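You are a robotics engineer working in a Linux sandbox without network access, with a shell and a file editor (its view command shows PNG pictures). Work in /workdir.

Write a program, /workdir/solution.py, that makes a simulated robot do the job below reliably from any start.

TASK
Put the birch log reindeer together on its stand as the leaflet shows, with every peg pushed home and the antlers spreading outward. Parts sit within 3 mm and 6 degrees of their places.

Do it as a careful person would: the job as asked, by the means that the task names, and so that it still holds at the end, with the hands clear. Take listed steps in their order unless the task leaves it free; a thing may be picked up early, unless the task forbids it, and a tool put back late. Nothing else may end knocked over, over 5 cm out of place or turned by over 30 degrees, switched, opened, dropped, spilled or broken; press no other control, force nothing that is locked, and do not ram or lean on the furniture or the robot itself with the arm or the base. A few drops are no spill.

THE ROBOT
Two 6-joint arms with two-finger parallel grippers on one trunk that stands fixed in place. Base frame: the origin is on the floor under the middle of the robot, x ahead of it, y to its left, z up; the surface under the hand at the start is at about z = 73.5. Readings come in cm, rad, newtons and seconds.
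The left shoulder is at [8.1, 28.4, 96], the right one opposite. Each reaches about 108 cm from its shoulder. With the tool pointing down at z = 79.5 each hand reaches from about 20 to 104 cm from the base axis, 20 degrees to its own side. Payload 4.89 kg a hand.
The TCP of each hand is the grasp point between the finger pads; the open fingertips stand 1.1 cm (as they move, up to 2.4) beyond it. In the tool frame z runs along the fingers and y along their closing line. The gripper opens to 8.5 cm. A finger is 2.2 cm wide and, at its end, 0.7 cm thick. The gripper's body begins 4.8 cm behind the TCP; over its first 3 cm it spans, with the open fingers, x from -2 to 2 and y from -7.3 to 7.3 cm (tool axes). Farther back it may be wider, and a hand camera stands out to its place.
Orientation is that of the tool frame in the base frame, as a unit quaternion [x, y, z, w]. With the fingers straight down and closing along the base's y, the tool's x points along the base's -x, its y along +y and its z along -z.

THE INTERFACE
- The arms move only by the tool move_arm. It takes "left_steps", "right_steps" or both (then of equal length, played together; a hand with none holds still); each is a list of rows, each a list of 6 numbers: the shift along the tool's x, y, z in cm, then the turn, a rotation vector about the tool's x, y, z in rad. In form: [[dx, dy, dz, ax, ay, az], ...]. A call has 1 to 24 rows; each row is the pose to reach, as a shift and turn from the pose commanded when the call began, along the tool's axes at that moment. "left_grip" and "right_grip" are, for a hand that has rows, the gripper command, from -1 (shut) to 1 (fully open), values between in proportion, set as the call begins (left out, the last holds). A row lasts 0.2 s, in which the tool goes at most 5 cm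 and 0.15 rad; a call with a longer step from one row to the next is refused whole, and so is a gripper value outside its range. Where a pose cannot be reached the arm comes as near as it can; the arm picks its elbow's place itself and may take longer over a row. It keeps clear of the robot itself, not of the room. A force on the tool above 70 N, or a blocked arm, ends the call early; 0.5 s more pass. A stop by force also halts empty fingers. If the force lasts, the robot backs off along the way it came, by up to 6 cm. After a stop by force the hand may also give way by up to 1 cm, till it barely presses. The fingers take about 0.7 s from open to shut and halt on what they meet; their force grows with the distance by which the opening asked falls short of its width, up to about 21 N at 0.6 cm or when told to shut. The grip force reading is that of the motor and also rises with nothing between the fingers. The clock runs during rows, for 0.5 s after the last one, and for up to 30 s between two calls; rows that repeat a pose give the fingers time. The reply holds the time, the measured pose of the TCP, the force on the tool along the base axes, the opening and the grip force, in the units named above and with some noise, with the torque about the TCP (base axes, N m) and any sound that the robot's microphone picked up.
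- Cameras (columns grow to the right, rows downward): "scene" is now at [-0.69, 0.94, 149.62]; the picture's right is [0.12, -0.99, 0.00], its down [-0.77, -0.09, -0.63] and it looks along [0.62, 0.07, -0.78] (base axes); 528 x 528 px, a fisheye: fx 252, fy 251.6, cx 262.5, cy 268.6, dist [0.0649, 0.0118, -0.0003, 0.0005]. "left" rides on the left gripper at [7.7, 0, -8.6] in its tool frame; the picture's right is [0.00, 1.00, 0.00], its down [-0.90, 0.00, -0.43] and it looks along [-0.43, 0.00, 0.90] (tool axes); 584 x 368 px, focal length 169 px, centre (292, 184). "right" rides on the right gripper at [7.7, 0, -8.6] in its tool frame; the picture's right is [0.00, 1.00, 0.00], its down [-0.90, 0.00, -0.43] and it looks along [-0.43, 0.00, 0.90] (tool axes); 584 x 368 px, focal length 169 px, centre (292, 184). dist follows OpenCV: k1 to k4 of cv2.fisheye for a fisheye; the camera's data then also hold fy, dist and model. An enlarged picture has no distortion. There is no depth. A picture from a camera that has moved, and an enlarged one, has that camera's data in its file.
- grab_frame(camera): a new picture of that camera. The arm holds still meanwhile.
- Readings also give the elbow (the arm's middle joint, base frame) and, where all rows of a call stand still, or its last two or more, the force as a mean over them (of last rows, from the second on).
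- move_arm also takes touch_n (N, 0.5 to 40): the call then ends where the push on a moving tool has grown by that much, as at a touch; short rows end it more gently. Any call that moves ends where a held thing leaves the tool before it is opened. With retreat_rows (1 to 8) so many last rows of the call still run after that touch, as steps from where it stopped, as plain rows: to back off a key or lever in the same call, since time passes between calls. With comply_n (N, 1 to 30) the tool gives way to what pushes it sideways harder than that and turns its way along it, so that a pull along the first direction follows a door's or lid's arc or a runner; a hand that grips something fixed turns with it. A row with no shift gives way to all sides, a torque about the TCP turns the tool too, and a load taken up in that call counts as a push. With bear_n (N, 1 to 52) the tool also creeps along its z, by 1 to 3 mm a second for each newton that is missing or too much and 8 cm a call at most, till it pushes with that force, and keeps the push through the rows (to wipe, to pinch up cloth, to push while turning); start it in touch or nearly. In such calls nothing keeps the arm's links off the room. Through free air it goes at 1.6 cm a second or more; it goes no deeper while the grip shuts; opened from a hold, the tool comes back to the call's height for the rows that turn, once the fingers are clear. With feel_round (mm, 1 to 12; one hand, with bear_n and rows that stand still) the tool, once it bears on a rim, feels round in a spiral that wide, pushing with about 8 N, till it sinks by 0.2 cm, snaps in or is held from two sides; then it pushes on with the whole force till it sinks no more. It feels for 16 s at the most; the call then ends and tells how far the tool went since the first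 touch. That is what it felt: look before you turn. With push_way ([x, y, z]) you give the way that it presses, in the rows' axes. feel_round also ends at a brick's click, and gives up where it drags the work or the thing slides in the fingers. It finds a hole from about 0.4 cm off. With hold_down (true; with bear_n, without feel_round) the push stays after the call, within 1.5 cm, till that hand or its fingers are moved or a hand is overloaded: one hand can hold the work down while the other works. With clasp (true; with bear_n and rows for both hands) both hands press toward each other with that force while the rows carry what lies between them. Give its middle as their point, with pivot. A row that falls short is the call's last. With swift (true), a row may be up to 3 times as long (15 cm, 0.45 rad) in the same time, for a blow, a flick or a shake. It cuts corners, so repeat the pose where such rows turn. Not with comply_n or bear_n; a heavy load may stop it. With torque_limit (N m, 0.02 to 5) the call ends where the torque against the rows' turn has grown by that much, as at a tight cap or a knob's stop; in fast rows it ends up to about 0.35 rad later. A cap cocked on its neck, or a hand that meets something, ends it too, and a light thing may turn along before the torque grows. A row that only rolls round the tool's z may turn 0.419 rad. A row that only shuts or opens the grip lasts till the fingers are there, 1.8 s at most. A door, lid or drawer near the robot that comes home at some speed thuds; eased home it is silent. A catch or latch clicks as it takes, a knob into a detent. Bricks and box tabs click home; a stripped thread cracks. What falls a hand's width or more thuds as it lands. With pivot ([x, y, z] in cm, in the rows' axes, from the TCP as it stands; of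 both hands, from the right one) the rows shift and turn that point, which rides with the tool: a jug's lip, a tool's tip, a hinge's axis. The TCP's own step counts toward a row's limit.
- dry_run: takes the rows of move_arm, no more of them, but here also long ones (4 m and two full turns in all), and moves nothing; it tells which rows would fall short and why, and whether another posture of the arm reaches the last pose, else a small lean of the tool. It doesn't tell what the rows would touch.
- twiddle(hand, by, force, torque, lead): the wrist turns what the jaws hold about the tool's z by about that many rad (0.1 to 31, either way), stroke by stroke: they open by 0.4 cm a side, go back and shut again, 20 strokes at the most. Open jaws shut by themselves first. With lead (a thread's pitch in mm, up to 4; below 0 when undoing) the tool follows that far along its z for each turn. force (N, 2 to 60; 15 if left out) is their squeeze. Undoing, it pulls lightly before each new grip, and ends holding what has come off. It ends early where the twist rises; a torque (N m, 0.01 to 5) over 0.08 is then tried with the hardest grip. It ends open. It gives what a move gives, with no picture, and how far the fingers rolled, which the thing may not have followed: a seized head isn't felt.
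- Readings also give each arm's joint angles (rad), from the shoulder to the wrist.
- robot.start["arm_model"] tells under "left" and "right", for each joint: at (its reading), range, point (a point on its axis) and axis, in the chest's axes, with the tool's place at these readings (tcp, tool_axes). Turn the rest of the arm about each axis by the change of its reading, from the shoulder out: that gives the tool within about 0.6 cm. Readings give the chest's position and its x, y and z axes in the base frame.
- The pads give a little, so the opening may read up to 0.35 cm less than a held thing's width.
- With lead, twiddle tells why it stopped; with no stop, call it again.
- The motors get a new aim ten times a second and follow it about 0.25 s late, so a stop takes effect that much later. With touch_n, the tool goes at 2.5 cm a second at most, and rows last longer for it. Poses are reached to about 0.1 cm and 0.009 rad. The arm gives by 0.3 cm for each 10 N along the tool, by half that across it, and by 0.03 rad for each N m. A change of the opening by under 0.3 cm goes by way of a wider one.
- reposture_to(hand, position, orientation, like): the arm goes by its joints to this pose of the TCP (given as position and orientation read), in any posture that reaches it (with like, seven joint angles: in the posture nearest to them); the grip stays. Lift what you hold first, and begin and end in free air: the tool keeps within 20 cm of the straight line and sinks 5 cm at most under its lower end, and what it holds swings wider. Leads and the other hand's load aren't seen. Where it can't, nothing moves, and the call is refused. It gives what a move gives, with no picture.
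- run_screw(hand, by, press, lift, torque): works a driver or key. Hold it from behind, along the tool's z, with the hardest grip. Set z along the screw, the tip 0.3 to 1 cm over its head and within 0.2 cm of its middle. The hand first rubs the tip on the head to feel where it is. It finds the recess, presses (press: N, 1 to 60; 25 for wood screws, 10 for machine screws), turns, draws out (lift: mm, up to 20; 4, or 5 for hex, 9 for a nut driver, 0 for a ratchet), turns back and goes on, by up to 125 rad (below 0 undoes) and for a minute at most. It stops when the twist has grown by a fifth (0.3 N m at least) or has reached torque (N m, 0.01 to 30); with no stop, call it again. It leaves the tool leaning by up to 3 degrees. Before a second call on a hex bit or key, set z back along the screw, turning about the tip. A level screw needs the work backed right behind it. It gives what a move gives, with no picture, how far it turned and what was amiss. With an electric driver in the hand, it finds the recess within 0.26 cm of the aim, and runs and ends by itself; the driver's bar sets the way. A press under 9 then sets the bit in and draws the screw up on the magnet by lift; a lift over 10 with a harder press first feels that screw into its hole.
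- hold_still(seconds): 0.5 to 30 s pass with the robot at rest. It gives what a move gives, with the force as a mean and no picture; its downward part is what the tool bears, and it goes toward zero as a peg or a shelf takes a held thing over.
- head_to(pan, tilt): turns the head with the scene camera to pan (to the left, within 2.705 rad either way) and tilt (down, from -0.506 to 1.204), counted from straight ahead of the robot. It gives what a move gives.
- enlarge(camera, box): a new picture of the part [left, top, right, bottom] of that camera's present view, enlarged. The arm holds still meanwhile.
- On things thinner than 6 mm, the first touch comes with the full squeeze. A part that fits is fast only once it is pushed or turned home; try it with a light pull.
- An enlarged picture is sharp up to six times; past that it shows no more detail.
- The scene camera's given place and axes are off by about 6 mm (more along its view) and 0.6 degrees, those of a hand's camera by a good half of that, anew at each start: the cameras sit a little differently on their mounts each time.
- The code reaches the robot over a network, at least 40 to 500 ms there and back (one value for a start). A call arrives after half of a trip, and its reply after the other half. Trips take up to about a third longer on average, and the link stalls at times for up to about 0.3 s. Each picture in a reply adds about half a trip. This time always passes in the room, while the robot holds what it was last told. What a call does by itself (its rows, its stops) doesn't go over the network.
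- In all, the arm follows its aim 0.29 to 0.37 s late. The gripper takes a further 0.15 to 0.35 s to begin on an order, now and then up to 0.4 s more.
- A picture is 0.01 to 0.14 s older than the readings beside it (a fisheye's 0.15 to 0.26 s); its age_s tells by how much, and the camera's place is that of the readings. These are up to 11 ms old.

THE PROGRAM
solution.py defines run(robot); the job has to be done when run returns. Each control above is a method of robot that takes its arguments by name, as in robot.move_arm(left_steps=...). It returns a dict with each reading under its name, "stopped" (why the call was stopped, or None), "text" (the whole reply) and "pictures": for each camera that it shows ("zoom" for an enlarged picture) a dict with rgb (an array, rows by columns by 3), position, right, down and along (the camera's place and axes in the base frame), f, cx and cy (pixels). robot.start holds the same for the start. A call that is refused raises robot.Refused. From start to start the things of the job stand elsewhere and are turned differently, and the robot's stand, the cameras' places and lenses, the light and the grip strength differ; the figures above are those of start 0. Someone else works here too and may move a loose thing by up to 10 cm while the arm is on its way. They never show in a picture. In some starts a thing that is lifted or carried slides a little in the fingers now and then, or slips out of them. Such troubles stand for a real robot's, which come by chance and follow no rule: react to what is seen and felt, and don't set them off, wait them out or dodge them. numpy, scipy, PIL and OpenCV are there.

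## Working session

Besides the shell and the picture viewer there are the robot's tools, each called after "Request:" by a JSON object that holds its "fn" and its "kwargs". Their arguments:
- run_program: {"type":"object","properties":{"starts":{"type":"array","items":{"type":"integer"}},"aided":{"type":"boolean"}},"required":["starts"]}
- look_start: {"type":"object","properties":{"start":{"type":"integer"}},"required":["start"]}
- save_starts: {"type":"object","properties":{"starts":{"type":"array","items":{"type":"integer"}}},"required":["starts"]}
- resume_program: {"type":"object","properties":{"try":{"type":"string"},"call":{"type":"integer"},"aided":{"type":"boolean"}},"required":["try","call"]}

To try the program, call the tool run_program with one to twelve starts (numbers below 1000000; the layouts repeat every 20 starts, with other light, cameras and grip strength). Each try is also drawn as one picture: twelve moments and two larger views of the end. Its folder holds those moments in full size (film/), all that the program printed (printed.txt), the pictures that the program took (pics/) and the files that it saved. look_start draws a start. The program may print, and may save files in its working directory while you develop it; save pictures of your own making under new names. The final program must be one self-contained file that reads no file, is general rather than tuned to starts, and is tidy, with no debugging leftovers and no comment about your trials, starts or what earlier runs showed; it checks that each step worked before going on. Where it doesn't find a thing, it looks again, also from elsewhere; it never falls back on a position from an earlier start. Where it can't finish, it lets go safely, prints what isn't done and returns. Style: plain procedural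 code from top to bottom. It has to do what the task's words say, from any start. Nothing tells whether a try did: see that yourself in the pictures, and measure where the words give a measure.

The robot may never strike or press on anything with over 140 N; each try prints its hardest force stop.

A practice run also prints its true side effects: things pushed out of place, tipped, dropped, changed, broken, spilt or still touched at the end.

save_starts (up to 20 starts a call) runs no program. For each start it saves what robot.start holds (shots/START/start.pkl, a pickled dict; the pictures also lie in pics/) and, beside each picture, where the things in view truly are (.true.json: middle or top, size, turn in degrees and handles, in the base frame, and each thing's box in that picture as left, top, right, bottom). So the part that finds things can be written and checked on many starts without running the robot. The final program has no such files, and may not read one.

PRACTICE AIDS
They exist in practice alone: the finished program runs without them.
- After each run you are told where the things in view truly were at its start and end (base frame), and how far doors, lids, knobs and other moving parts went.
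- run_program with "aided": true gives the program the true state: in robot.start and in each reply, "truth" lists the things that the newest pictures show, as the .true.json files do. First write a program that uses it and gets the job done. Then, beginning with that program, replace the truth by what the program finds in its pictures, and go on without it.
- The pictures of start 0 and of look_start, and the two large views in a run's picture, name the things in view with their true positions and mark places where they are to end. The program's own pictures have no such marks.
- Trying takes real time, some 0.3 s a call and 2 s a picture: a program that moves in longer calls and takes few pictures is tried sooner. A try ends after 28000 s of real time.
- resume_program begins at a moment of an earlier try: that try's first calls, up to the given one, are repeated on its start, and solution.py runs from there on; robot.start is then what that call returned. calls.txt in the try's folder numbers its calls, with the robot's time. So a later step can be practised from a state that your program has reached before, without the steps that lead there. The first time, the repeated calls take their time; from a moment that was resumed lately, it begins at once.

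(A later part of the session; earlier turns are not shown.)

```bash
cd /workdir && cat src/40_arms.py
```

```text
# ---------------------------------------------------------------- the arms

HANDS = ("left", "right")
OTHER = {"left": "right", "right": "left"}
SIDE = {"left": 1, "right": -1}
WIDEST = 8.5
CAMERA_PLACE = np.array([7.7, 0.0, -8.7])
CAMERA_AXES = turn(y=-25.56) @ turn(z=90)
TRAVEL_ROOM = 1.7
CLOSE_ROOM = 0.6
LINK_ROOM = 7.0
UPPER_ARM = shape([turned_wood((9.5, -9), (9.5, 45), sides=12)], spacing=3)
SIDE_ROOM = 65.0  # from the board's middle to where a wall may stand beside the table


class Trouble(Exception):
    """A step has not worked."""


def call(job, control, **arguments):
    """Calls a control of the robot and keeps the newest readings."""
    try:
        reply = getattr(job.robot, control)(**arguments)
    except job.robot.Refused as refusal:
        raise Trouble(f"{control} was refused: {refusal}") from refusal
    if "left_position" in reply:
        job.reading = reply
    return reply


def tool_pose(job, hand):
    pose = shift(*job.reading[hand + "_position"])
    pose[:3, :3] = Rotation.from_quat(job.reading[hand + "_orientation"]).as_matrix()
    return pose


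def opening(job, hand):
    return job.reading[hand + "_gripper_width"]


def lean(pose):
    """How far a tool is from pointing straight down."""
    return np.degrees(np.arccos(np.clip(-pose[..., 2, 2], -1, 1)))


def fingertip(width):
    """How far the fingertips stand beyond the TCP at an opening."""
    return np.sqrt(5.7 ** 2 - (width / 2 - 0.55) ** 2) - 3.23


def gripper_shape(job, width):
    """The hand with its camera and wrist at an opening."""
    width = round(float(np.clip(width, 0, WIDEST)), 1)
    if width not in job.grippers:
        half, tip = width / 2, fingertip(width)
        finger = [box((-1.1, 1.1), (half, half + 0.72), (tip - 3.9, tip)),
                  box((-0.9, 0.9), (half + 0.7, half + 1.5), (tip - 4.2, tip - 0.7)),
                  np.vstack([box((-1.95, 1.95), (half + 0.1, half + 1.7), [tip - 3.9]),
                             box((-1.95, 1.95), (0.6, min(half + 4.5, 7.3)), (tip - 7.3, -8.0))])]
        hand = [box((-2, 2), (-3, 3), (-8, -4.8)), turned_wood((4.3, -7.8), (4.8, -22), sides=12),
                box((3.5, 9.3), (-1.6, 1.6), (-13, -8.9))]
        job.grippers[width] = shape(finger + [piece * [1, -1, 1] for piece in finger] + hand, spacing=0.2)
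    return job.grippers[width]


def things(job, *left_out):
    """The things that stand where they were last seen, as bodies (shape, pose)."""
    return [(job.kinds[name].form, pose) for name, pose in job.poses.items() if name not in left_out]


def hand_bodies(job, hand, pose=None):
    """A hand and what it holds, where it is or at a pose."""
    pose = tool_pose(job, hand) if pose is None else pose
    bodies = [(gripper_shape(job, opening(job, hand)), pose)]
    if job.held and job.held.hand == hand:
        bodies.append((job.kinds[job.held.name].form, pose @ job.held.pose))
    return bodies


def room(job, movers, bodies):
    """The least gap between bodies that move and the others, the table included."""
    lowest = min(apply(pose, form["corners"])[:, 2].min() for form, pose in movers)
    return room_between(movers, bodies, min(TRAVEL_ROOM + 0.3, lowest - TABLE_HEIGHT))


def read_arm(start, hand):
    """An arm's joints in the base frame."""
    model = start["arm_model"][hand]
    chest = shift(*start["chest position"])
    chest[:3, :3] = np.transpose(start["chest axes"])
    tool = shift(*model["tcp"])
    tool[:3, :3] = Rotation.from_matrix(np.transpose(model["tool_axes"])).as_matrix()
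    return SimpleNamespace(at=np.array(model["at"]), limits=np.array(model["range"]), tool=chest @ tool,
                           points=apply(chest, model["point"]), axes=unit(np.array(model["axis"])) @ chest[:3, :3].T)


def arm_posture(arm, joints):
    """The tool's pose and each joint's point and axis at these joint angles."""
    motion, points, axes = np.eye(4), [], []
    for point, axis, angle in zip(arm.points, arm.axes, joints - arm.at):
        points.append(apply(motion, point))
        axes.append(motion[:3, :3] @ axis)
        step = turn(*np.degrees(angle * axis))
        motion = motion @ placed_at(step, point - step[:3, :3] @ point)
    return motion @ arm.tool, np.array(points), np.array(axes)


def upper_arm(job, hand):
    """The link from a shoulder to its elbow, as a body (shape, pose)."""
    points = arm_posture(job.arms[hand], np.array(job.reading[hand + "_joint angles"]))[1]
    return UPPER_ARM, shift(*points[1]) @ righting(UP, points[3] - points[0])


def joints_for(arm, joints, target):
    """The joint angles next to the given ones that put the tool at a pose, or None."""
    for _ in range(25):
        tool, points, axes = arm_posture(arm, joints)
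        miss = change_between(tool, target) * [1, 1, 1, 30, 30, 30]
        if np.linalg.norm(miss) < 0.2:
            return joints
        jacobian = np.c_[np.cross(axes, tool[:3, 3] - points), 30 * axes].T
        step = jacobian.T @ np.linalg.solve(jacobian @ jacobian.T + 2 * np.eye(6), miss)
        joints = joints + step / max(1.0, np.abs(step).max() / 0.4)
    return None


def link_points(arm, joints):
    """Points along the forearm and the wrist."""
    _, points, axes = arm_posture(arm, joints)
    corners = [points[3], points[4], points[5], points[5] + axes[5] * ((points[6] - points[5]) @ axes[5])]
    return np.vstack([np.linspace(a, b, 6) for a, b in zip(corners, corners[1:])])


def link_room(job, links, bodies):
    """How far the middle of an arm's links keeps from bodies, the table and the walls, up to what is needed."""
    gaps = [room_for_points(apply(inverse(pose), links), form, LINK_ROOM) for form, pose in bodies]
    if "board" in job.poses:
        gaps.append(SIDE_ROOM - np.abs(apply(inverse(job.poses["board"]), links)[:, 0]).max())
    return min(LINK_ROOM, links[:, 2].min() - TABLE_HEIGHT - 2, *gaps)


def room_lacking(job, arm, joints, bodies):
    """The shares of room that a posture lacks at its links, its joints' limits and the wrist's dead point."""
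    moving = arm.limits[:, 1] > arm.limits[:, 0]
    to_limits = np.minimum(joints - arm.limits[:, 0], arm.limits[:, 1] - joints)[moving].min()
    axes = arm_posture(arm, joints)[2]
    to_dead_point = np.cross(axes[4], axes[6]) @ axes[5] * np.sign(np.cross(arm.axes[4], arm.axes[6]) @ arm.axes[5])
    shares = [link_room(job, link_points(arm, joints), bodies) / LINK_ROOM, to_limits / 0.1, to_dead_point / 0.35]
    return 1 - np.minimum(shares, 1)


def posture_for(arm, target):
    """The joint angles that put the tool at a pose with elbow and wrist bent as at the start, or None."""
    upright = placed_at(righting(target[:3, 2], -UP) @ target, target[:3, 3] - 14 * (target[:3, 2] + UP))
    joints = joints_for(arm, arm.at, upright)
    joints = None if joints is None else joints_for(arm, joints, target)
    return None if joints is None else np.r_[joints[:-1], (joints[-1] + np.pi) % (2 * np.pi) - np.pi]


def in_reach(job, hand, pose, bodies):
    """Whether an arm can hold its tool at a pose."""
    joints = posture_for(job.arms[hand], pose)
    return joints is not None and not room_lacking(job, job.arms[hand], joints, bodies).any()


def leg_of_way(start, end, step, twist, via=()):
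    """Poses from one to another, at most a step (cm) and a twist (rad) apart, turned on the way like other poses."""
    turns = Rotation.from_matrix(np.array([start, *via, end])[:, :3, :3])
    angles = np.r_[0, np.cumsum((turns[1:] * turns[:-1].inv()).magnitude() + 1e-6)]
    way = end[:3, 3] - start[:3, 3]
    count = int(np.ceil(max(1.5 * np.linalg.norm(way) / step, angles[-1] / twist)))
    parts = np.arange(1, count + 1) / count
    poses = np.tile(np.eye(4), (count, 1, 1))
    poses[:, :3, :3] = Slerp(angles / angles[-1], turns)(parts).as_matrix()
    poses[:, :3, 3] = start[:3, 3] + np.outer(parts ** 2 * (3 - 2 * parts), way)
    return list(poses)


def way_is_free(job, hand, legs):
    """Whether a hand, its load and its arm pass all things along legs (start, end, turns, room needed)."""
    arm, joints = job.arms[hand], np.array(job.reading[hand + "_joint angles"])
    bodies = things(job) + hand_bodies(job, OTHER[hand])
    lacking = room_lacking(job, arm, joints, bodies)
    allowed = lacking + 0.1 * (lacking > 0)
    for start, end, via, needed in legs:
        for pose in leg_of_way(start, end, 2.0, 0.15, via):
            joints = joints_for(arm, joints, pose)
            if joints is None or np.any(room_lacking(job, arm, joints, bodies) > allowed):
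                return False
            if room(job, hand_bodies(job, hand, pose), bodies) < needed:
                return False
    return True


def robot_agrees(job, hand, poses):
    """Whether the robot itself expects to reach these poses one after another."""
    rows = [np.zeros(6)]
    for i in np.unique(np.linspace(0, len(poses) - 1, 12).round().astype(int)):
        row = as_row(inverse(tool_pose(job, hand)) @ poses[i])
        if np.linalg.norm(row[3:] - rows[-1][3:]) > np.pi:
            row[3:] -= 2 * np.pi * unit(row[3:])
        rows.append(row)
    return "fall short" not in call(job, "dry_run", **{hand + "_steps": np.array(rows[1:]).tolist()})["text"]


def ways_out(job, hand, pose, bodies, needed):
    """Poses next to a hand's pose, this one first, to which it can slide and from which it can rise freely."""
    backs = [pose @ shift(z=-back) for back in (0, 6, 12) if not back or lean(pose) > 20]
    for out in backs + [shift(*side) @ pose for radius in (3, 7) for side in ring(radius, sides=8)]:
        steps = leg_of_way(pose, out, 2.0, 1.0) + [shift(z=rise) @ out for rise in (1.5, 3, 5, 8, 12)]
        if all(room(job, hand_bodies(job, hand, step), bodies) >= needed for step in steps):
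            yield out


def find_way(job, hand, target, onward=None):
    """Poses that take a hand to a target clear of all things, straight or over the top; None if there are none."""
    arm, start, joints = job.arms[hand], tool_pose(job, hand), np.array(job.reading[hand + "_joint angles"])
    bodies = things(job) + hand_bodies(job, OTHER[hand])
    leaving, arriving = (min(CLOSE_ROOM, room(job, hand_bodies(job, hand, pose), bodies) - 0.1) for pose in (start, target))
    posture = posture_for(arm, target)
    if arriving < 0.1 or posture is None:
        return None
    near = apart(start, target)[0] < 3 and np.abs(posture - joints).max() < 0.4
    via = [] if near else [arm_posture(arm, each)[0] for each in np.linspace(joints, posture, 6)[1:-1]]
    ways = [[(start, target, via, min(leaving, arriving) if near else TRAVEL_ROOM)]]
    outs, befores = (list(islice(ways_out(job, hand, pose, bodies, needed), 2 if lean(pose) > 20 else 1)) or [pose]
                     for pose, needed in ((start, leaving), (target, arriving)))
    for rise, out, before in product((0, 4, 9, 15, 24), outs, befores):
        height = max(out[2, 3], before[2, 3]) + rise
        up, over = (placed_at(pose, [pose[0, 3], pose[1, 3], height]) for pose in (out, before))
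        ways.append([(start, out, [], leaving), (out, up, [], leaving), (up, over, via, TRAVEL_ROOM),
                     (over, before, [], arriving), (before, target, [], arriving)])
    for legs in ways:
        legs = [leg for leg in legs if not np.allclose(*leg[:2])] or legs
        if way_is_free(job, hand, legs):
            poses = [pose for a, b, turns, _ in legs for pose in leg_of_way(a, b, 4.5, 0.14, turns)]
            if near and onward is None or robot_agrees(job, hand, poses + ([] if onward is None else [onward])):
                return poses
            break
    return None


def follow(job, hand, poses, **options):
    """Moves a hand through poses; gives the reason if it was stopped on the way."""
    poses = [tool_pose(job, hand)] + poses
    for first in range(0, len(poses) - 1, 20):
        rows = [as_row(inverse(poses[first]) @ pose).tolist() for pose in poses[first + 1:first + 21]]
        stopped = call(job, "move_arm", **{hand + "_steps": rows}, **options)["stopped"]
        if stopped:
            return stopped
    return None


def slide(job, hand, target, step=1.0, **options):
    """Moves a hand straight to a pose near by; gives the reason if it was stopped."""
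    poses = leg_of_way(tool_pose(job, hand), target, step, 0.08)
    return follow(job, hand, poses, **options)


def set_opening(job, hand, width):
    """Opens or shuts the fingers where the hand stands."""
    if width == 0 or abs(opening(job, hand) - width) > 0.15:
        grip = float(np.clip(2 * width / WIDEST - 1, -1, 1))
        call(job, "move_arm", **{hand + "_steps": [[0.0] * 6], hand + "_grip": grip})


def check_hold(job):
    """Makes sure that the part in hand is still between the fingers."""
    held = job.held
    if held and opening(job, held.hand) < min(held.width - 0.45, 0.6 * held.width + 0.1) + 0.15 * (held.width < 1):
        job.held = None
        job.fallen.add(held.name)
        raise Trouble(f"the {held.name} has left the fingers")


def take_way(job, hand, poses):
    stopped = follow(job, hand, poses)
    check_hold(job)
    if stopped or apart(tool_pose(job, hand), poses[-1])[0] > 1.0:
        raise Trouble(f"the {hand} hand did not get to its place: {stopped or 'it fell short'}")


def travel(job, hand, target):
    poses = find_way(job, hand, target)
    if poses is None:
        raise Trouble(f"there is no free way for the {hand} hand")
    take_way(job, hand, poses)


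def park(job, hand):
    """Takes a hand up and out to its own side, out of the other's way and the head camera's sight."""
    out = max(32, 40 + SIDE[hand] * job.poses["board"][1, 3]) if "board" in job.poses else 32
    place = shift(46, SIDE[hand] * out, 109) @ DOWN
    if apart(tool_pose(job, hand), place)[0] > 2:
        travel(job, hand, place)


def withdraw(job):
    """Lifts both hands off the work and parks them; one that stands in the other's way goes first."""
    for hand in HANDS * 2:
        lifted = shift(z=4) @ tool_pose(job, hand)
        before, after = (room(job, hand_bodies(job, hand, pose), things(job)) for pose in (None, lifted))
        if lifted[2, 3] < TABLE_HEIGHT + 15 and after >= min(before, 0.5):
            slide(job, hand, lifted, touch_n=10)
    try:
        park(job, "left")
    except Trouble:
        park(job, "right")
        park(job, "left")
    park(job, "right")
```

```bash
cd /workdir && cat src/50_looking.py
```

```text
# ---------------------------------------------------------------- looking

CLEAR = 0.62
SURE = 0.55
LIKELY = 0.45
FAINT = 0.35
ON_LEVEL = (1.0, 1.0, 0, 0, 0, 10)
LYING = (1.0, 1.0, 0.1, 3, 3, 10)
LEANING = (1.0, 1.0, 0.3, 8, 8, 10)
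WATCH_HEIGHT = TABLE_HEIGHT + 11


def camera_axes(shot):
    axes = np.eye(4)
    axes[:3, :3] = Rotation.from_matrix(np.c_[shot["right"], shot["down"], shot["along"]]).as_matrix()
    return axes


def blind_view(job, camera, pose):
    """A camera's whole view from a pose, without an image."""
    shot = job.robot.start["pictures"][camera]
    return {"pose": pose, "f": shot["f"], "centre": np.array([shot["cx"], shot["cy"]]) - 0.5,
            "size": np.array(shot["rgb"].shape[1::-1]), "hiders": [], "carrier": np.eye(4)}


def pixel_box(job, camera, points):
    """The part of a camera's picture that shows some points."""
    if camera == "scene":
        view = blind_view(job, camera, job.head)
        bent = job.robot.start["pictures"]["scene"].get("dist", np.zeros(4))
        local = apply(inverse(job.head), points)
        angle = np.arctan2(np.linalg.norm(local[:, :2], axis=1), local[:, 2])[:, None]
        places = view["centre"] + view["f"] * unit(local[:, :2]) * angle * np.polyval(np.r_[bent[::-1], 1], angle ** 2)
    else:
        view = blind_view(job, camera, tool_pose(job, camera) @ job.mounts[camera])
        places = project(view, points)
    low, high = places.min(axis=0), places.max(axis=0)
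    half = view["size"] / 2 * np.clip(((high - low) / view["size"]).max(), 1 / 6, 1)
    middle = np.clip((low + high) / 2, half, view["size"] - half)
    return [int(value) for value in np.r_[middle - half, middle + half]]


def picture(job, camera, points=None):
    """A new view from a camera, enlarged around some points if these are given."""
    if camera != "scene" and job.settled is not job.reading:
        job.settled = call(job, "hold_still", seconds=0.5)
    if points is not None:
        shot = call(job, "enlarge", camera=camera, box=pixel_box(job, camera, points))["pictures"]["zoom"]
    elif camera == "scene":
        middle = job.robot.start["pictures"]["scene"]["rgb"].shape[0] / 2
        shot = call(job, "enlarge", camera=camera, box=[int(middle * part) for part in (0.4, 0.4, 1.6, 1.6)])["pictures"]["zoom"]
    else:
        shot = call(job, "grab_frame", camera=camera)["pictures"][camera]
    view = {"image": cv2.GaussianBlur(shot["rgb"].astype(np.float32), (0, 0), 0.9), "f": shot["f"],
            "centre": np.array([shot["cx"], shot["cy"]]) - 0.5, "size": np.array(shot["rgb"].shape[1::-1]),
            "carrier": np.eye(4),
            "hiders": [body for hand in HANDS for body in (hand_bodies(job, hand)[0], upper_arm(job, hand))]}
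    if camera == "scene":
        job.head = view["pose"] = job.head_error @ placed_at(camera_axes(shot), shot["position"])
    else:
        view["tool"] = placed_at(camera_axes(shot) @ inverse(CAMERA_AXES), job.reading[camera + "_position"])
        view["pose"] = view["tool"] @ job.mounts[camera]
    return view


def around(job, name, pose, margin):
    """The corners of a box around a thing at a pose."""
    corners = job.kinds[name].form["corners"]
    return apply(pose, box(*np.c_[corners.min(axis=0) - margin, corners.max(axis=0) + margin]))


def views_of(job, name, views):
    """Views in which all else that is known may hide a thing."""
    others = things(job, name)
    if job.held and job.held.name != name:
        others = others + hand_bodies(job, job.held.hand)[1:]
    return [dict(view, hiders=view["hiders"] + others) for view in views]


def refit(job, name, views, spread, slack=0.3, enough=LIKELY):
    """Corrects a thing's pose from views; tells whether it was seen there."""
    form, views = job.kinds[name].form, views_of(job, name, views)
    pose, score = fit(form, job.poses[name], views, spread, slack)
    if score < CLEAR + 0.05:
        wider = fit(form, job.poses[name], views, spread, 2.2 * slack)
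        pose, score = wider if wider[1] > score + 0.03 else (pose, score)
    if score >= enough:
        job.poses[name] = pose
    return score >= enough


def floor_under(job, point):
    """The height of the stand, the board or the table at a place."""
    stand, board = job.poses["stand"], job.poses["board"]
    if height_over(job.kinds["stand"].form, apply(inverse(stand), [point]) * [1, 1, 0] - 1.0 * UP)[0] < 0:
        return stand[2, 3]
    return board[2, 3] - BOARD_THICKNESS * (not over_board(apply(inverse(board), point)))


def recognise(job, name, view, point, may_lean=False):
    """The pose in which a loose part best explains a view around a point, and its score."""
    sort = job.kinds[name]
    view, = views_of(job, name, [view])
    reach = max(3.0, 0.7 * sort.form["radius"])
    floors = {floor_under(job, place) for place in point + ring(reach, sides=8)}
    trials = [(sort.rests[:1], ON_LEVEL)] * (name not in job.fallen) + [(sort.rests, LYING)] + [(sort.leanings, LEANING)] * may_lean
    best = (None, 0.0)
    for rests, spread in trials:
        to_beat = best[1] + 0.02
        for floor in floors:
            poses = [shift(*point[:2], floor) @ spin @ rest for rest in rests for spin in spins(36)]
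            for guess in slide_outlines(sort.form, poses, view, reach, reach / 10, 6 + len(rests) // 4):
                pose, score = fit(sort.form, guess, [view], spread, reach / 10)
                borne = spread == LEANING or abs(floor_under(job, apply(pose, sort.middle)) - floor) < 0.1
                score = min(score, weakest_side(sort.form, pose, view) + 0.15)
                if score > to_beat and borne and share_in_sight(sort.form, pose, view) > 0.5:
                    best, to_beat = (pose, score), score
        if best[1] >= CLEAR + 0.08 * (name in job.fallen):
            break
    return best


def seek_with(job, name, camera, tries, enough=LIKELY):
    """Enlarges the spots of a camera's view that have a part's tint; gives poses it may lie in, the likeliest first."""
    sort = job.kinds[name]
    wide, = views_of(job, name, [picture(job, camera)])
    height, size = (sort.rests[0] @ shift(*sort.middle))[2, 3], sort.form["radius"]
    found = []
    for spot in tinted_spots(wide, job.poses["board"], sort.tint, size)[:tries]:
        eye = wide["pose"][:3, 3]
        point = spot + (eye - spot) * height / (eye[2] - spot[2])
        close = picture(job, camera, point + box(*[(-size - 1, size + 1)] * 2, (-2, 2)))
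        found.append(recognise(job, name, close, point))
        if found[-1][1] >= CLEAR:
            break
    return [pose for pose, score in sorted(found, key=lambda entry: -entry[1]) if score >= enough]


def nearer_hand(point):
    return "left" if point[1] > 0 else "right"


def go_to_best(job, hand, offers, bodies):
    """Brings a hand to the cheapest of some offers (cost, pose) that it can get to; tells if there is one."""
    for _, pose in sorted(offers, key=lambda offer: offer[0]):
        if in_reach(job, hand, pose, bodies) and room(job, hand_bodies(job, hand, pose), bodies) > TRAVEL_ROOM + 0.2:
            poses = find_way(job, hand, pose)
            if poses:
                take_way(job, hand, poses)
                return True
    return False


def look_down_on(job, hand, point, distance, name=None):
    """Brings a hand's camera over a point, if it can, turning little and with a part there well in sight."""
    now = tool_pose(job, hand)
    heading = np.degrees(np.arctan2(-now[1, 0], -now[0, 0]))
    offers = []
    for rise, slant, twist in product((0, 6, 14, 22), (0, 30), range(-135, 181, 45)):
        pose = shift(*point) @ turn(z=heading + twist) @ DOWN @ turn(y=-slant) @ shift(-1.0, 0, -distance - rise)
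        view = dict(blind_view(job, hand, pose @ job.mounts[hand]), hiders=things(job, name))
        seen = share_in_sight(job.kinds[name].form, job.poses[name], view) if name in job.fallen else 1.0
        offers.append((rise / 5 + slant / 20 + abs(twist) / 180 + 10 * (1 - seen), pose))
    return go_to_best(job, hand, offers, things(job))


def find_fixtures(job):
    """Finds the stand, the board with its holders and the leaflet with the head camera."""
    top = TABLE_HEIGHT + BOARD_THICKNESS + STAND_HEIGHT

    def locate(name, poses, view, reach):
        form = job.kinds[name].form
        guesses = slide_outlines(form, poses, view, reach, 0.6, 3)
        pose, score = best_fit(form, guesses, [view], ON_LEVEL, 0.6) if guesses else (None, 0.0)
        if score >= LIKELY:
            job.poses[name] = pose
        return score >= LIKELY

    for pan, tilt in ((0.0, 1.0), (0.4, 0.95), (-0.4, 0.95), (0.0, 0.75)):
        job.poses.clear()
        call(job, "head_to", pan=pan, tilt=tilt)
        call(job, "hold_still", seconds=0.5)
        view = picture(job, "scene")
        eye, sight = view["pose"][:3, 3], view["pose"][:3, 2]
        middle = shift(*eye + sight * (top - eye[2]) / sight[2])
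        if not locate("stand", [middle @ spin for spin in spins(36)[:18]], view, 27):
            continue
        under = job.poses["stand"] @ shift(z=-STAND_HEIGHT)
        if not locate("board", [under @ turn(z=a + b) for a in (0, 180) for b in range(-6, 7, 3)], view, 12):
            continue
        if locate("leaflet", [job.poses["board"] @ shift(y=16) @ turn(z=a) for a in range(-15, 16, 3)], view, 9):
            job.poses["stand"] = most_like(job.poses["stand"], job.poses["board"], job.kinds["stand"].alike)
            return
    raise Trouble("the stand, the board and the leaflet are not all to be seen")


def most_like(pose, model, alike):
    """Of the poses in which a thing looks the same, the one that is turned most like a model."""
    return min((pose @ each for each in alike), key=lambda each: apart(each, model)[1])


def sight_holes(job, hand):
    """Views of the stand from several poses of a hand, each with the pixel places of the four holes."""
    stand = job.kinds["stand"].form
    hole = shape([box(*[(-0.01, 0.01)] * 3)], [(ring(0.41), UP)])
    sightings = []
    for twist, tilt, point in ((0, 0, (-2, 0, 19)), (0, 25, (-1, 0, 11)), (70, 0, (0, 0, 8)), (0, -22, (0, 0, 11)),
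                               (-70, 0, (-1, 0, 10)), (0, 0, (-2, -20 * SIDE[hand], 10))):
        pose = shift(*job.poses["stand"][:3, 3]) @ turn(z=twist) @ turn(y=tilt) @ DOWN @ inverse(shift(*point))
        poses = find_way(job, hand, pose)
        if poses is None:
            continue
        take_way(job, hand, poses)
        view = picture(job, hand, apply(job.poses["stand"], ring(1) * [10, 6.5, 0]))
        levels = [shift(z=0.6 * step) @ job.poses["stand"] for step in range(-3, 4)]
        guesses = slide_outlines(stand, levels, view, 3.0, 0.3, 5)
        if not guesses:
            continue
        seen = best_fit(stand, guesses, [view], (1, 1, 0.5, 0, 0, 2), 0.3)[0]
        holes = [fit(hole, seen @ shift(*place), [view], (0.2, 0.2, 0, 0, 0, 0), 0.08) for place in LEG_HOLES]
        if min(score for _, score in holes) >= LIKELY:
            sightings.append((hand, view, np.array([project(view, found[:3, 3]) for found, _ in holes])))
    if len(sightings) < 4:
        raise Trouble(f"the {hand} camera has not seen the stand's holes often enough")
    return sightings


def calibrate(job):
    """Finds how the hand cameras sit on their mounts, and with that where the stand truly is."""
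    sightings = []
    for hand in HANDS:
        sightings += sight_holes(job, hand)
        park(job, hand)

    def unpack(values):
        mounts = {hand: job.mounts[hand] @ from_row(values[6 * i:6 * i + 6]) for i, hand in enumerate(HANDS)}
        return mounts, nudged(job.poses["stand"], np.r_[values[12:15], 0, 0, values[15]])

    def misses(values):
        mounts, stand = unpack(values)
        seen = [project(dict(view, pose=view["tool"] @ mounts[hand]), apply(stand, LEG_HOLES)) - places
                for hand, view, places in sightings]
        return np.r_[np.ravel(seen), values[:12] * np.tile([1, 1, 1, 30, 30, 30], 2)]

    solution = least_squares(misses, np.zeros(16), loss="soft_l1")
    if np.median(np.abs(solution.fun)) > 1.0:
        raise Trouble("the hand cameras' views of the stand do not agree")
    job.mounts, stand = unpack(solution.x)
    correction = stand @ inverse(job.poses["stand"])
    job.head_error = correction @ job.head_error
    job.poses = {name: correction @ pose for name, pose in job.poses.items()}


def measure_fixtures(job):
    """Measures the board and the leaflet with the hand cameras, and corrects the head camera by the board."""
    views = []
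    for hand in HANDS:
        if not look_down_on(job, hand, job.poses["stand"][:3, 3] + [0, 20 * SIDE[hand], 0], 20.0):
            raise Trouble(f"the {hand} hand finds no place to look at the board from")
        views.append(picture(job, hand))
        park(job, hand)
    for name in ("board", "leaflet"):
        form, guess = job.kinds[name].form, job.poses[name]
        guesses = [pose for view in views for pose in slide_outlines(form, [guess], view, 2.4, 0.3, 1)]
        job.poses[name], score = best_fit(form, guesses + [guess], views_of(job, name, views), ON_LEVEL, 0.6)
        if score < LIKELY:
            raise Trouble(f"the hand cameras cannot make out the {name}")
    board, wide = job.poses["board"], views_of(job, "board", [picture(job, "scene")])
    seen, score = fit(job.kinds["board"].form, board, wide, (0.7, 0.7, 0.7, 0.7, 0.7, 0.7), 0.8)
    if score >= LIKELY:
        job.head_error = board @ inverse(seen) @ job.head_error


def watch(job, hand, seat, bodies, hiders, own_eye=None):
    """Brings a hand to where its camera sees a seat and the most of some bodies, across another eye's sight."""
    point, side = bodies[0][1][:3, 3], SIDE[hand]
    now, standing = tool_pose(job, hand), things(job) + hiders
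    offers = []
    for spin, across, (out, down) in product(spins(18), (1, -1), ((20, 5), (23, 10))):
        pose = shift(*point) @ spin @ DOWN @ inverse(shift(-2, across * out, max(down, WATCH_HEIGHT - point[2])))
        away = unit(pose[:2, 3] - point[:2])
        if side * away[1] < -0.1 or apart(pose, now)[1] > 125:
            continue
        view = blind_view(job, hand, pose @ job.mounts[hand])
        seen = 1.0 if (inverse(seat) @ view["pose"])[2, 3] > 0 else 0.1
        for form, at in bodies:
            others = [body for body in standing + bodies if body[1] is not at]
            seen *= outline(form, at, dict(view, hiders=others))[2].sum() + 1
        if own_eye is not None:
            seen *= np.sin(np.radians(angle_between(own_eye - point, view["pose"][:3, 3] - point))) ** 2
        offers.append((0.02 * out + 0.002 * apart(pose, now)[1] - 0.3 * side * away[1] - np.log(seen + 1e-6), pose))
    if not go_to_best(job, hand, offers, standing):
        raise Trouble(f"the {hand} hand finds no place to watch from")
```

```bash
cd /workdir && cat src/60_handling.py
```

```text
# ---------------------------------------------------------------- where the parts are and belong


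def planned_pose(job, name):
    """Where a thing stands in the finished reindeer."""
    if name == "stand":
        return job.poses["stand"]
    return planned_pose(job, job.steps[name].host) @ job.steps[name].seat


def seat_of(job, name):
    """Where a part belongs: on its host as last seen, and square with the stand."""
    step = job.steps[name]
    return placed_at(planned_pose(job, name), (job.poses[step.host] @ step.seat)[:3, 3])


def home_of(job, name):
    """A part's seat in the board's holders, if it has one."""
    home = job.steps[name].home
    return None if home is None else job.poses["board"] @ home


def seats_for(job, name):
    """The seats that a part can be in by now."""
    host = job.steps[name].host
    seats = [seat_of(job, name) if host == "stand" or host in job.mounted else None, home_of(job, name)]
    return [seat for seat in seats if seat is not None]


def seat_it_is_in(job, name):
    """The holder or the place on the reindeer that a part's peg is in, or None if it lies loose."""
    for seat in seats_for(job, name):
        distance, twist = apart(most_like(job.poses[name], seat, job.kinds[name].alike), seat)
        if distance < job.kinds[name].peg and twist < 20:
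            return seat
    return None


def find_loose_parts(job):
    """Looks with the head camera for the parts that are neither in a holder nor mounted."""
    for name in job.steps:
        if name not in job.mounted and (name not in job.poses or seat_it_is_in(job, name) is None):
            for pose in seek_with(job, name, "scene", 4)[:1]:
                job.poses[name] = pose


def whereabouts(job, name):
    """Poses that a part may be in: as last seen and near there, in its seats, and wherever a camera finds it."""
    last = job.poses.pop(name, None)
    if last is not None:
        yield last
        yield from seek_with(job, name, nearer_hand(last[:3, 3]), 2)
    yield from seats_for(job, name)
    for enough in (LIKELY, FAINT):
        withdraw(job)
        yield from seek_with(job, name, "scene", 5, enough)[:3]
        for x, y in product((-10, 10, -30, 30), (-10, 8)):
            point = apply(job.poses["board"], [x, y, 0])
            park(job, OTHER[nearer_hand(point)])
            if look_down_on(job, nearer_hand(point), point, 26.0):
                yield from seek_with(job, name, nearer_hand(point), 3, enough)[:2]


def first_look(job, hand, name):
    """Measures a part from above; gives the view, or None if the part is not where it was thought to be."""
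    view = picture(job, hand, around(job, name, job.poses[name], 1.0))
    if seat_it_is_in(job, name) is not None:
        return view if refit(job, name, [view], (0.4, 0.4, 0, 2, 2, 2), 0.4) else None
    pose, score = recognise(job, name, view, apply(job.poses[name], job.kinds[name].middle), may_lean=True)
    if score < SURE:
        return None
    job.poses[name] = pose
    return view


def still_there(job, hand, name, earlier):
    """Measures a part anew from where a hand is now, and tells whether that agrees with an earlier view."""
    view = picture(job, hand, around(job, name, job.poses[name], 1.0))
    spread = (0.3, 0.3, 0.3, 5, 5, 5) if name in job.fallen else (0.3, 0.3, 0.1, 3, 3, 5)
    return refit(job, name, [earlier, view], spread, 0.15) and \
        fit(job.kinds[name].form, job.poses[name], views_of(job, name, [view]), (0.05, 0.05, 0, 0, 0, 1), 0.05)[1] >= LIKELY


def close_in_on(job, name):
    """Finds a part and measures it and its neighbours from close above. Gives that view."""
    form = job.kinds[name].form
    for pose in whereabouts(job, name):
        job.poses[name], hand = pose, nearer_hand(pose[:3, 3])
        park(job, OTHER[hand])
        view = look_down_on(job, hand, apply(pose, job.kinds[name].middle), 11.0, name) and first_look(job, hand, name)
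        if not view:
            del job.poses[name]
            continue
        near = [other for other in job.steps if other in job.poses and other != name and seat_it_is_in(job, other) is None
                and room_between([(form, job.poses[name])], [(job.kinds[other].form, job.poses[other])], 9) < 9]
        for other in near:
            refit(job, other, [picture(job, hand, around(job, other, job.poses[other], 2.0))], ON_LEVEL, 0.5, SURE)
        return view
    raise Trouble(f"the {name} is nowhere to be seen")


# ---------------------------------------------------------------- taking a part


def free_opening(job, pose, width, gaps, bodies, needed):
    """The widest opening with which the fingers come to a pose and go from it clear of the bodies, or None."""
    if room(job, [(gripper_shape(job, width), pose)], bodies) < needed:
        return None
    for gap in gaps:
        hand = gripper_shape(job, width + 2 * gap)
        if all(room(job, [(hand, pose @ shift(z=-back))], bodies) >= needed for back in (0, 1, 2, 3.5, 5)):
            return min(width + 2 * gap, WIDEST)
    return None


def grasps_on(job, name, pose):
    """The ways to take a part in a pose with the fingertips off the floor: tool poses in its frame, widths, costs."""
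    grasps, widths, depths, costs = job.kinds[name].grasps
    tools = pose @ grasps
    across, closing, along, height = tools[:, 2].T
    lowest = height + depths * along - 1.1 * np.abs(across) - (widths / 2 + 0.72) * np.abs(closing)
    floor = floor_under(job, apply(pose, job.kinds[name].middle))
    short = np.maximum(floor + 0.13 - lowest, 0) / np.maximum(-along, 0.1)
    keep = (lean(tools) < 77) & (np.abs(closing) < 0.75) & (short < depths)
    grasps = grasps.copy()
    grasps[:, :3, 3] += grasps[:, :3, 2] * (depths - short - fingertip(widths))[:, None]
    return grasps[keep], widths[keep], (costs + 0.3 * short)[keep]


def awkwardness(hand, tools, model=DOWN):
    """The costs of tool poses: for leaning, above all toward the robot or the hand's own side, and for turning."""
    backward = np.maximum(-tools[..., 0, 2], 0) + np.maximum(SIDE[hand] * tools[..., 1, 2], 0)
    return np.where(lean(tools) < 95, (lean(tools) / 20) ** 2 + 4 * backward + apart(tools, model)[1] / 200, np.inf)


def can_end(job, hand, tool, width, bodies, needed):
    """Whether a hand can let go at a pose and get away from it."""
    return free_opening(job, tool, width, (0.3,), bodies, needed) is not None and \
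        all(in_reach(job, hand, pose, bodies) for pose in (tool, shift(z=4) @ tool @ shift(z=-6)))


def plans_for(job, hand, name, pose, ends, end_costs=0.0, patience=250):
    """Ways for a hand to take a part from a pose to one of several others, the best first."""
    form, others = job.kinds[name].form, things(job, name)
    grasps, widths, costs = grasps_on(job, name, pose)
    starts, endings = pose @ grasps, ends @ grasps[:, None]
    costs = (costs + awkwardness(hand, starts, tool_pose(job, hand)))[:, None] + awkwardness(hand, endings) + end_costs
    order = np.argsort(costs, axis=None)[:np.isfinite(costs).sum()]
    for needed in (0.3, 0.1):
        openings, endable = {}, {}
        for i, j in zip(*np.unravel_index(order, costs.shape)):
            key = (widths[i], *endings[i, j, :3].round(1).ravel())
            if len(openings) + len(endable) > patience:
                break
            if not endable.get(key, True):
                continue
            if i not in openings:
                wide = free_opening(job, shift(z=needed - 0.1) @ starts[i], widths[i], (1.1, 0.7, 0.35), others, needed)
                fits = wide and room_between([(gripper_shape(job, widths[i] + 0.5), starts[i])], [(form, pose)]) > 0
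                openings[i] = wide if fits and in_reach(job, hand, starts[i], others) else None
            if openings[i] and key not in endable:
                endable[key] = can_end(job, hand, endings[i, j], widths[i], others, needed)
            if openings[i] and endable[key]:
                yield SimpleNamespace(hand=hand, grasp=grasps[i], width=widths[i], wide=openings[i], end=ends[j], cost=costs[i, j])
                openings[i] = None


def approach(job, name, ends, end_costs=0.0):
    """Brings a hand before a grasp with which a part can go to one of some poses. Gives the plan, or None."""
    pose = job.poses[name]
    nearer = nearer_hand(pose[:3, 3])
    for hand in (nearer, OTHER[nearer]):
        for plan in islice(plans_for(job, hand, name, pose, ends, end_costs), 10):
            park(job, OTHER[hand])
            set_opening(job, hand, plan.wide)
            poses = find_way(job, hand, pose @ plan.grasp @ shift(z=-5), pose @ plan.grasp)
            if poses:
                take_way(job, hand, poses)
                return plan
    return None


def pick(job, name, plan, view):
    """Takes a part from before its grasp and lifts it clear."""
    hand = plan.hand
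    if not still_there(job, hand, name, view):
        raise Trouble(f"the {name} has moved")
    stopped = slide(job, hand, job.poses[name] @ plan.grasp, touch_n=5)
    if stopped or not still_there(job, hand, name, view):
        slide(job, hand, tool_pose(job, hand) @ shift(z=-5))
        raise Trouble(f"the fingers did not get round the {name}: {stopped or 'it has moved'}")
    holder = seat_it_is_in(job, name)
    set_opening(job, hand, 0)
    if abs(opening(job, hand) - plan.width + 0.1) > 0.35:
        set_opening(job, hand, plan.wide)
        slide(job, hand, tool_pose(job, hand) @ shift(z=-5))
        raise Trouble(f"the fingers did not close on the {name} as they should")
    job.held = SimpleNamespace(hand=hand, name=name, width=plan.width, pose=inverse(plan.grasp))
    del job.poses[name]
    if holder is not None:
        slide(job, hand, shift(*holder[:3, 2] * (job.kinds[name].peg + HOVER)) @ tool_pose(job, hand), 0.5, touch_n=10)
    headroom = room(job, hand_bodies(job, hand, shift(z=2.3) @ tool_pose(job, hand)), things(job)) > CLOSE_ROOM
    slide(job, hand, shift(z=2.3 if headroom else 0.7) @ tool_pose(job, hand), touch_n=10)
    check_hold(job)


# ---------------------------------------------------------------- putting a part in or down

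IN_HAND = (0.4, 0.1, 0.5, 3, 8, 3)
FLAT_IN_HAND = (0.4, 0, 0.5, 0, 8, 0)
HOVER = 1.3


def measure_held(job, views):
    """Measures how the part sits in the fingers, from views of its own hand's camera and the other's."""
    held = job.held
    form = job.kinds[held.name].form
    carried = [dict(view, carrier=views[0]["tool"]) for view in views_of(job, held.name, views)]
    spread = FLAT_IN_HAND if held.width < 0.7 else IN_HAND
    pose, score = fit(form, held.pose, carried, spread)
    if score < SURE or apart(pose, held.pose)[0] > 0.3:
        slips = [shift(x, 0, z) @ shift(z=1) @ turn(y=pitch) @ shift(z=-1) @ held.pose
                 for x, pitch, z in product((0, -0.7, 0.7), (0, -15, 15), (0, 0.7, 1.4, 2.1))]
        pose, score = best_fit(form, [pose] + slips, carried, spread, 0.4, CLEAR + 0.05)
    if score < LIKELY - 0.05:
        raise Trouble(f"the {held.name} cannot be made out in the fingers")
    held.pose = pose


def measure_host(job, host, views, pushed=None):
    """Measures a mounted part within its play; a push from the side may have tipped it further. Tells if it is seen."""
    planned = planned_pose(job, host)
    if pushed is None:
        guesses, spread = [planned, job.poses[host]], (0.15, 0.15, 0, 1, 1, 3)
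    else:
        guesses, spread = [shift(*give * (pushed + 0.2 * UP)) @ planned for give in np.arange(0, 1.1, 0.25)], (0.15, 0.15, 0.1, 3, 3, 3)
    pose, score = best_fit(job.kinds[host].form, guesses, views_of(job, host, views), spread, 0.2)
    if score >= FAINT:
        job.poses[host] = pose
    return score >= FAINT


def carry_to(job, ends, offset):
    """Carries the held part to an offset from the handiest of some poses, and tells which of them that is."""
    held = job.held
    tools = ends @ inverse(held.pose)
    costs = awkwardness(held.hand, tools)
    handy = (i for needed in (0.3, 0.1, -0.1) for i in np.argsort(costs)[:np.isfinite(costs).sum()]
             if can_end(job, held.hand, tools[i], held.width, things(job), needed))
    for i in islice(handy, 12):
        poses = find_way(job, held.hand, shift(*offset) @ tools[i], tools[i])
        if poses:
            take_way(job, held.hand, poses)
            return i
    raise Trouble(f"there is no way to carry the {held.name} to its place")


def settle_at(job, hand, target):
    """Moves a hand to a pose near by, and again while the arm's play leaves it beside that pose."""
    for _ in range(4):
        if slide(job, hand, target, 0.4, touch_n=3) or apart(tool_pose(job, hand), target)[0] < 0.055:
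            return


def push_home(job, seat, host=None):
    """Lines the held part up with a seat by sight and pushes it in; draws it back and tries anew if it catches.

    seat gives the seat's pose from what is known now. A host is measured at each look, as it has some play.
    """
    held = job.held
    hand, name, sort, outward = held.hand, held.name, job.kinds[held.name], seat()[:3, 2]
    alike = sort.alike[carry_to(job, seat() @ sort.alike, outward * (sort.peg + HOVER + 0.7))]

    def tool_at(height, beside=(0, 0)):
        return seat() @ shift(*beside, height) @ alike @ inverse(held.pose)

    def part():
        return tool_pose(job, hand) @ held.pose @ inverse(alike)

    def height():
        return (inverse(seat()) @ part())[2, 3]

    def push_to(end, force):
        start, way = tool_pose(job, hand), np.arange(0.1, max(height() - end, 0.1) + 0.05, 0.1)
        follow(job, hand, [shift(*-outward * depth) @ start for depth in way], touch_n=force)

    def look(at_part=True, at_host=True):
        points = np.vstack([around(job, name, part(), 0.6), apply(seat(), box((-2, 2), (-2, 2), (-2, 0)))])
        views = [picture(job, camera, points) for camera in (hand, OTHER[hand])]
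        check_hold(job)
        if at_part:
            measure_held(job, views)
        if at_host and host and not measure_host(job, host, views, None if outward[2] > 0.5 else -outward):
            raise Trouble(f"the {host} is not where it was")

    def push_down():
        for beside in [(0, 0), (0, 0), *ring(0.07, sides=4)[:, :2]]:
            settle_at(job, hand, tool_at(sort.peg + 0.25, beside))
            push_to(-0.3, 6.0)
            if height() < sort.peg - 0.3:
                break
        look(at_host=False)

    def push_sideways():
        """Such a push tips the reindeer before it is felt, so it goes by sight and a little at a time."""
        settle_at(job, hand, tool_at(sort.peg + 0.2))
        for stage in (sort.peg - 0.4, 0.45, -0.1, -0.15):
            push_to(stage, 2.0)
            look(at_part=stage > 0.5)
            if not 0.08 < height() < max(stage, 0.15) + 0.2:
                break

    own_hand, load = hand_bodies(job, hand)
    watch(job, OTHER[hand], seat(), [load] + ([(job.kinds[host].form, job.poses[host])] if host else []), [own_hand],
          (tool_pose(job, hand) @ job.mounts[hand])[:3, 3])
    for _ in range(12):
        for _ in range(4):
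            look()
            distance, twist = apart(tool_pose(job, hand), tool_at(sort.peg + HOVER))
            if distance < 0.9 and twist < 3:
                break
            travel(job, hand, tool_at(sort.peg + HOVER))
        if outward[2] > 0.5:
            push_down()
        else:
            push_sideways()
        if height() < 0.14:
            return
        slide(job, hand, shift(*outward * (sort.peg + HOVER - height())) @ tool_pose(job, hand), 0.5)
        check_hold(job)
    raise Trouble(f"the {name} does not go in")


def let_go(job):
    """Opens the fingers as far as there is room and draws the hand back."""
    held = job.held
    tool = tool_pose(job, held.hand)
    wide = free_opening(job, tool, held.width, (0.8, 0.5), things(job), 0.1) or held.width + 0.6
    set_opening(job, held.hand, wide)
    job.poses[held.name], job.held = tool @ held.pose, None
    slide(job, held.hand, tool @ shift(z=-5.5), touch_n=5)


def resting_places(job, name, pose):
    """Poses on a roomy spot of the board near a part: those in which it stays put, and turned as it is now."""
    sort, board, near = job.kinds[name], job.poses["board"], pose[:3, 3]
    points = np.vstack([apply(at, form["probes"]) for form, at in things(job, name)])
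    points = points[points[:, 2] > board[2, 3] + 0.3, :2]
    spot = max(apply(board, box(range(-36, 37, 3), range(-12, 7, 3), [0])),
               key=lambda spot: min(np.linalg.norm(points - spot[:2], axis=1).min(), 12) - 0.08 * np.linalg.norm(spot - near))
    rests = sort.firm_rests + poses_on_floor(sort.form, sort.middle, sort.alike, [-pose[2, :3]])
    return np.array([shift(*spot) @ spin @ rest for rest in rests for spin in spins(8)])


def lower_and_let_go(job, most):
    """Lowers the held part till it touches down, and lets go."""
    job.fallen.add(job.held.name)
    slide(job, job.held.hand, shift(z=-most) @ tool_pose(job, job.held.hand), 0.4, touch_n=3)
    let_go(job)


def put_back(job):
    """Frees the hand: the part goes back into its holder if it has one, or else onto the board."""
    name, hand = job.held.name, job.held.hand
    try:
        if home_of(job, name) is not None:
            push_home(job, lambda: home_of(job, name))
            return let_go(job)
    except Trouble as trouble:
        print(f"The {name} does not go into its holder: {trouble}.")
    try:
        if job.held:
            park(job, OTHER[hand])
            carry_to(job, resting_places(job, name, hand_bodies(job, hand)[1][1]), 2.5 * UP)
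    except Trouble as trouble:
        print(f"The {name} does not get to a free spot: {trouble}.")
    if job.held:
        lower_and_let_go(job, tool_pose(job, hand)[2, 3] - TABLE_HEIGHT)


def turn_over(job, name, view):
    """Moves a part that cannot go to its place as it lies: into its holder, or to a free spot and a handier side."""
    sort, home = job.kinds[name], home_of(job, name)
    plan = home is not None and seat_it_is_in(job, name) is None and approach(job, name, home @ sort.alike)
    if plan:
        pick(job, name, plan, view)
        return put_back(job)
    places, seats = resting_places(job, name, job.poses[name]), seat_of(job, name) @ sort.alike
    onward = [next(plans_for(job, nearer_hand(place[:3, 3]), name, place, seats, patience=12), None) for place in places]
    plan = approach(job, name, places, np.array([60.0 if each is None else each.cost for each in onward]))
    if not plan:
        raise Trouble(f"there is no way to take the {name}")
    pick(job, name, plan, view)
    carry_to(job, plan.end[None], 2.5 * UP)
    lower_and_let_go(job, 4.0)


def sits_right(job, name):
    """Whether both hand cameras, as they stand, show a part to be home on its host."""
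    host, last = job.steps[name].host, job.poses[name]
    views = [picture(job, camera, around(job, name, seat_of(job, name), 1.5)) for camera in HANDS]
    if host in ("body", "head"):
        measure_host(job, host, views)
    job.poses[name] = seat = seat_of(job, name)
    play, sway = {"body": (0.1, 3), "head": (0.08, 3), "nose": (0.02, 0)}.get(name, (0.01, 3))
    if not refit(job, name, views, np.r_[play + 0.2 * np.abs(seat[:3, 2]), sway, sway, sway], 0.25):
        job.poses[name] = last
        return False
    distance, twist = apart(job.poses[name], seat)
    return distance < 0.2 + play and twist < 8
```

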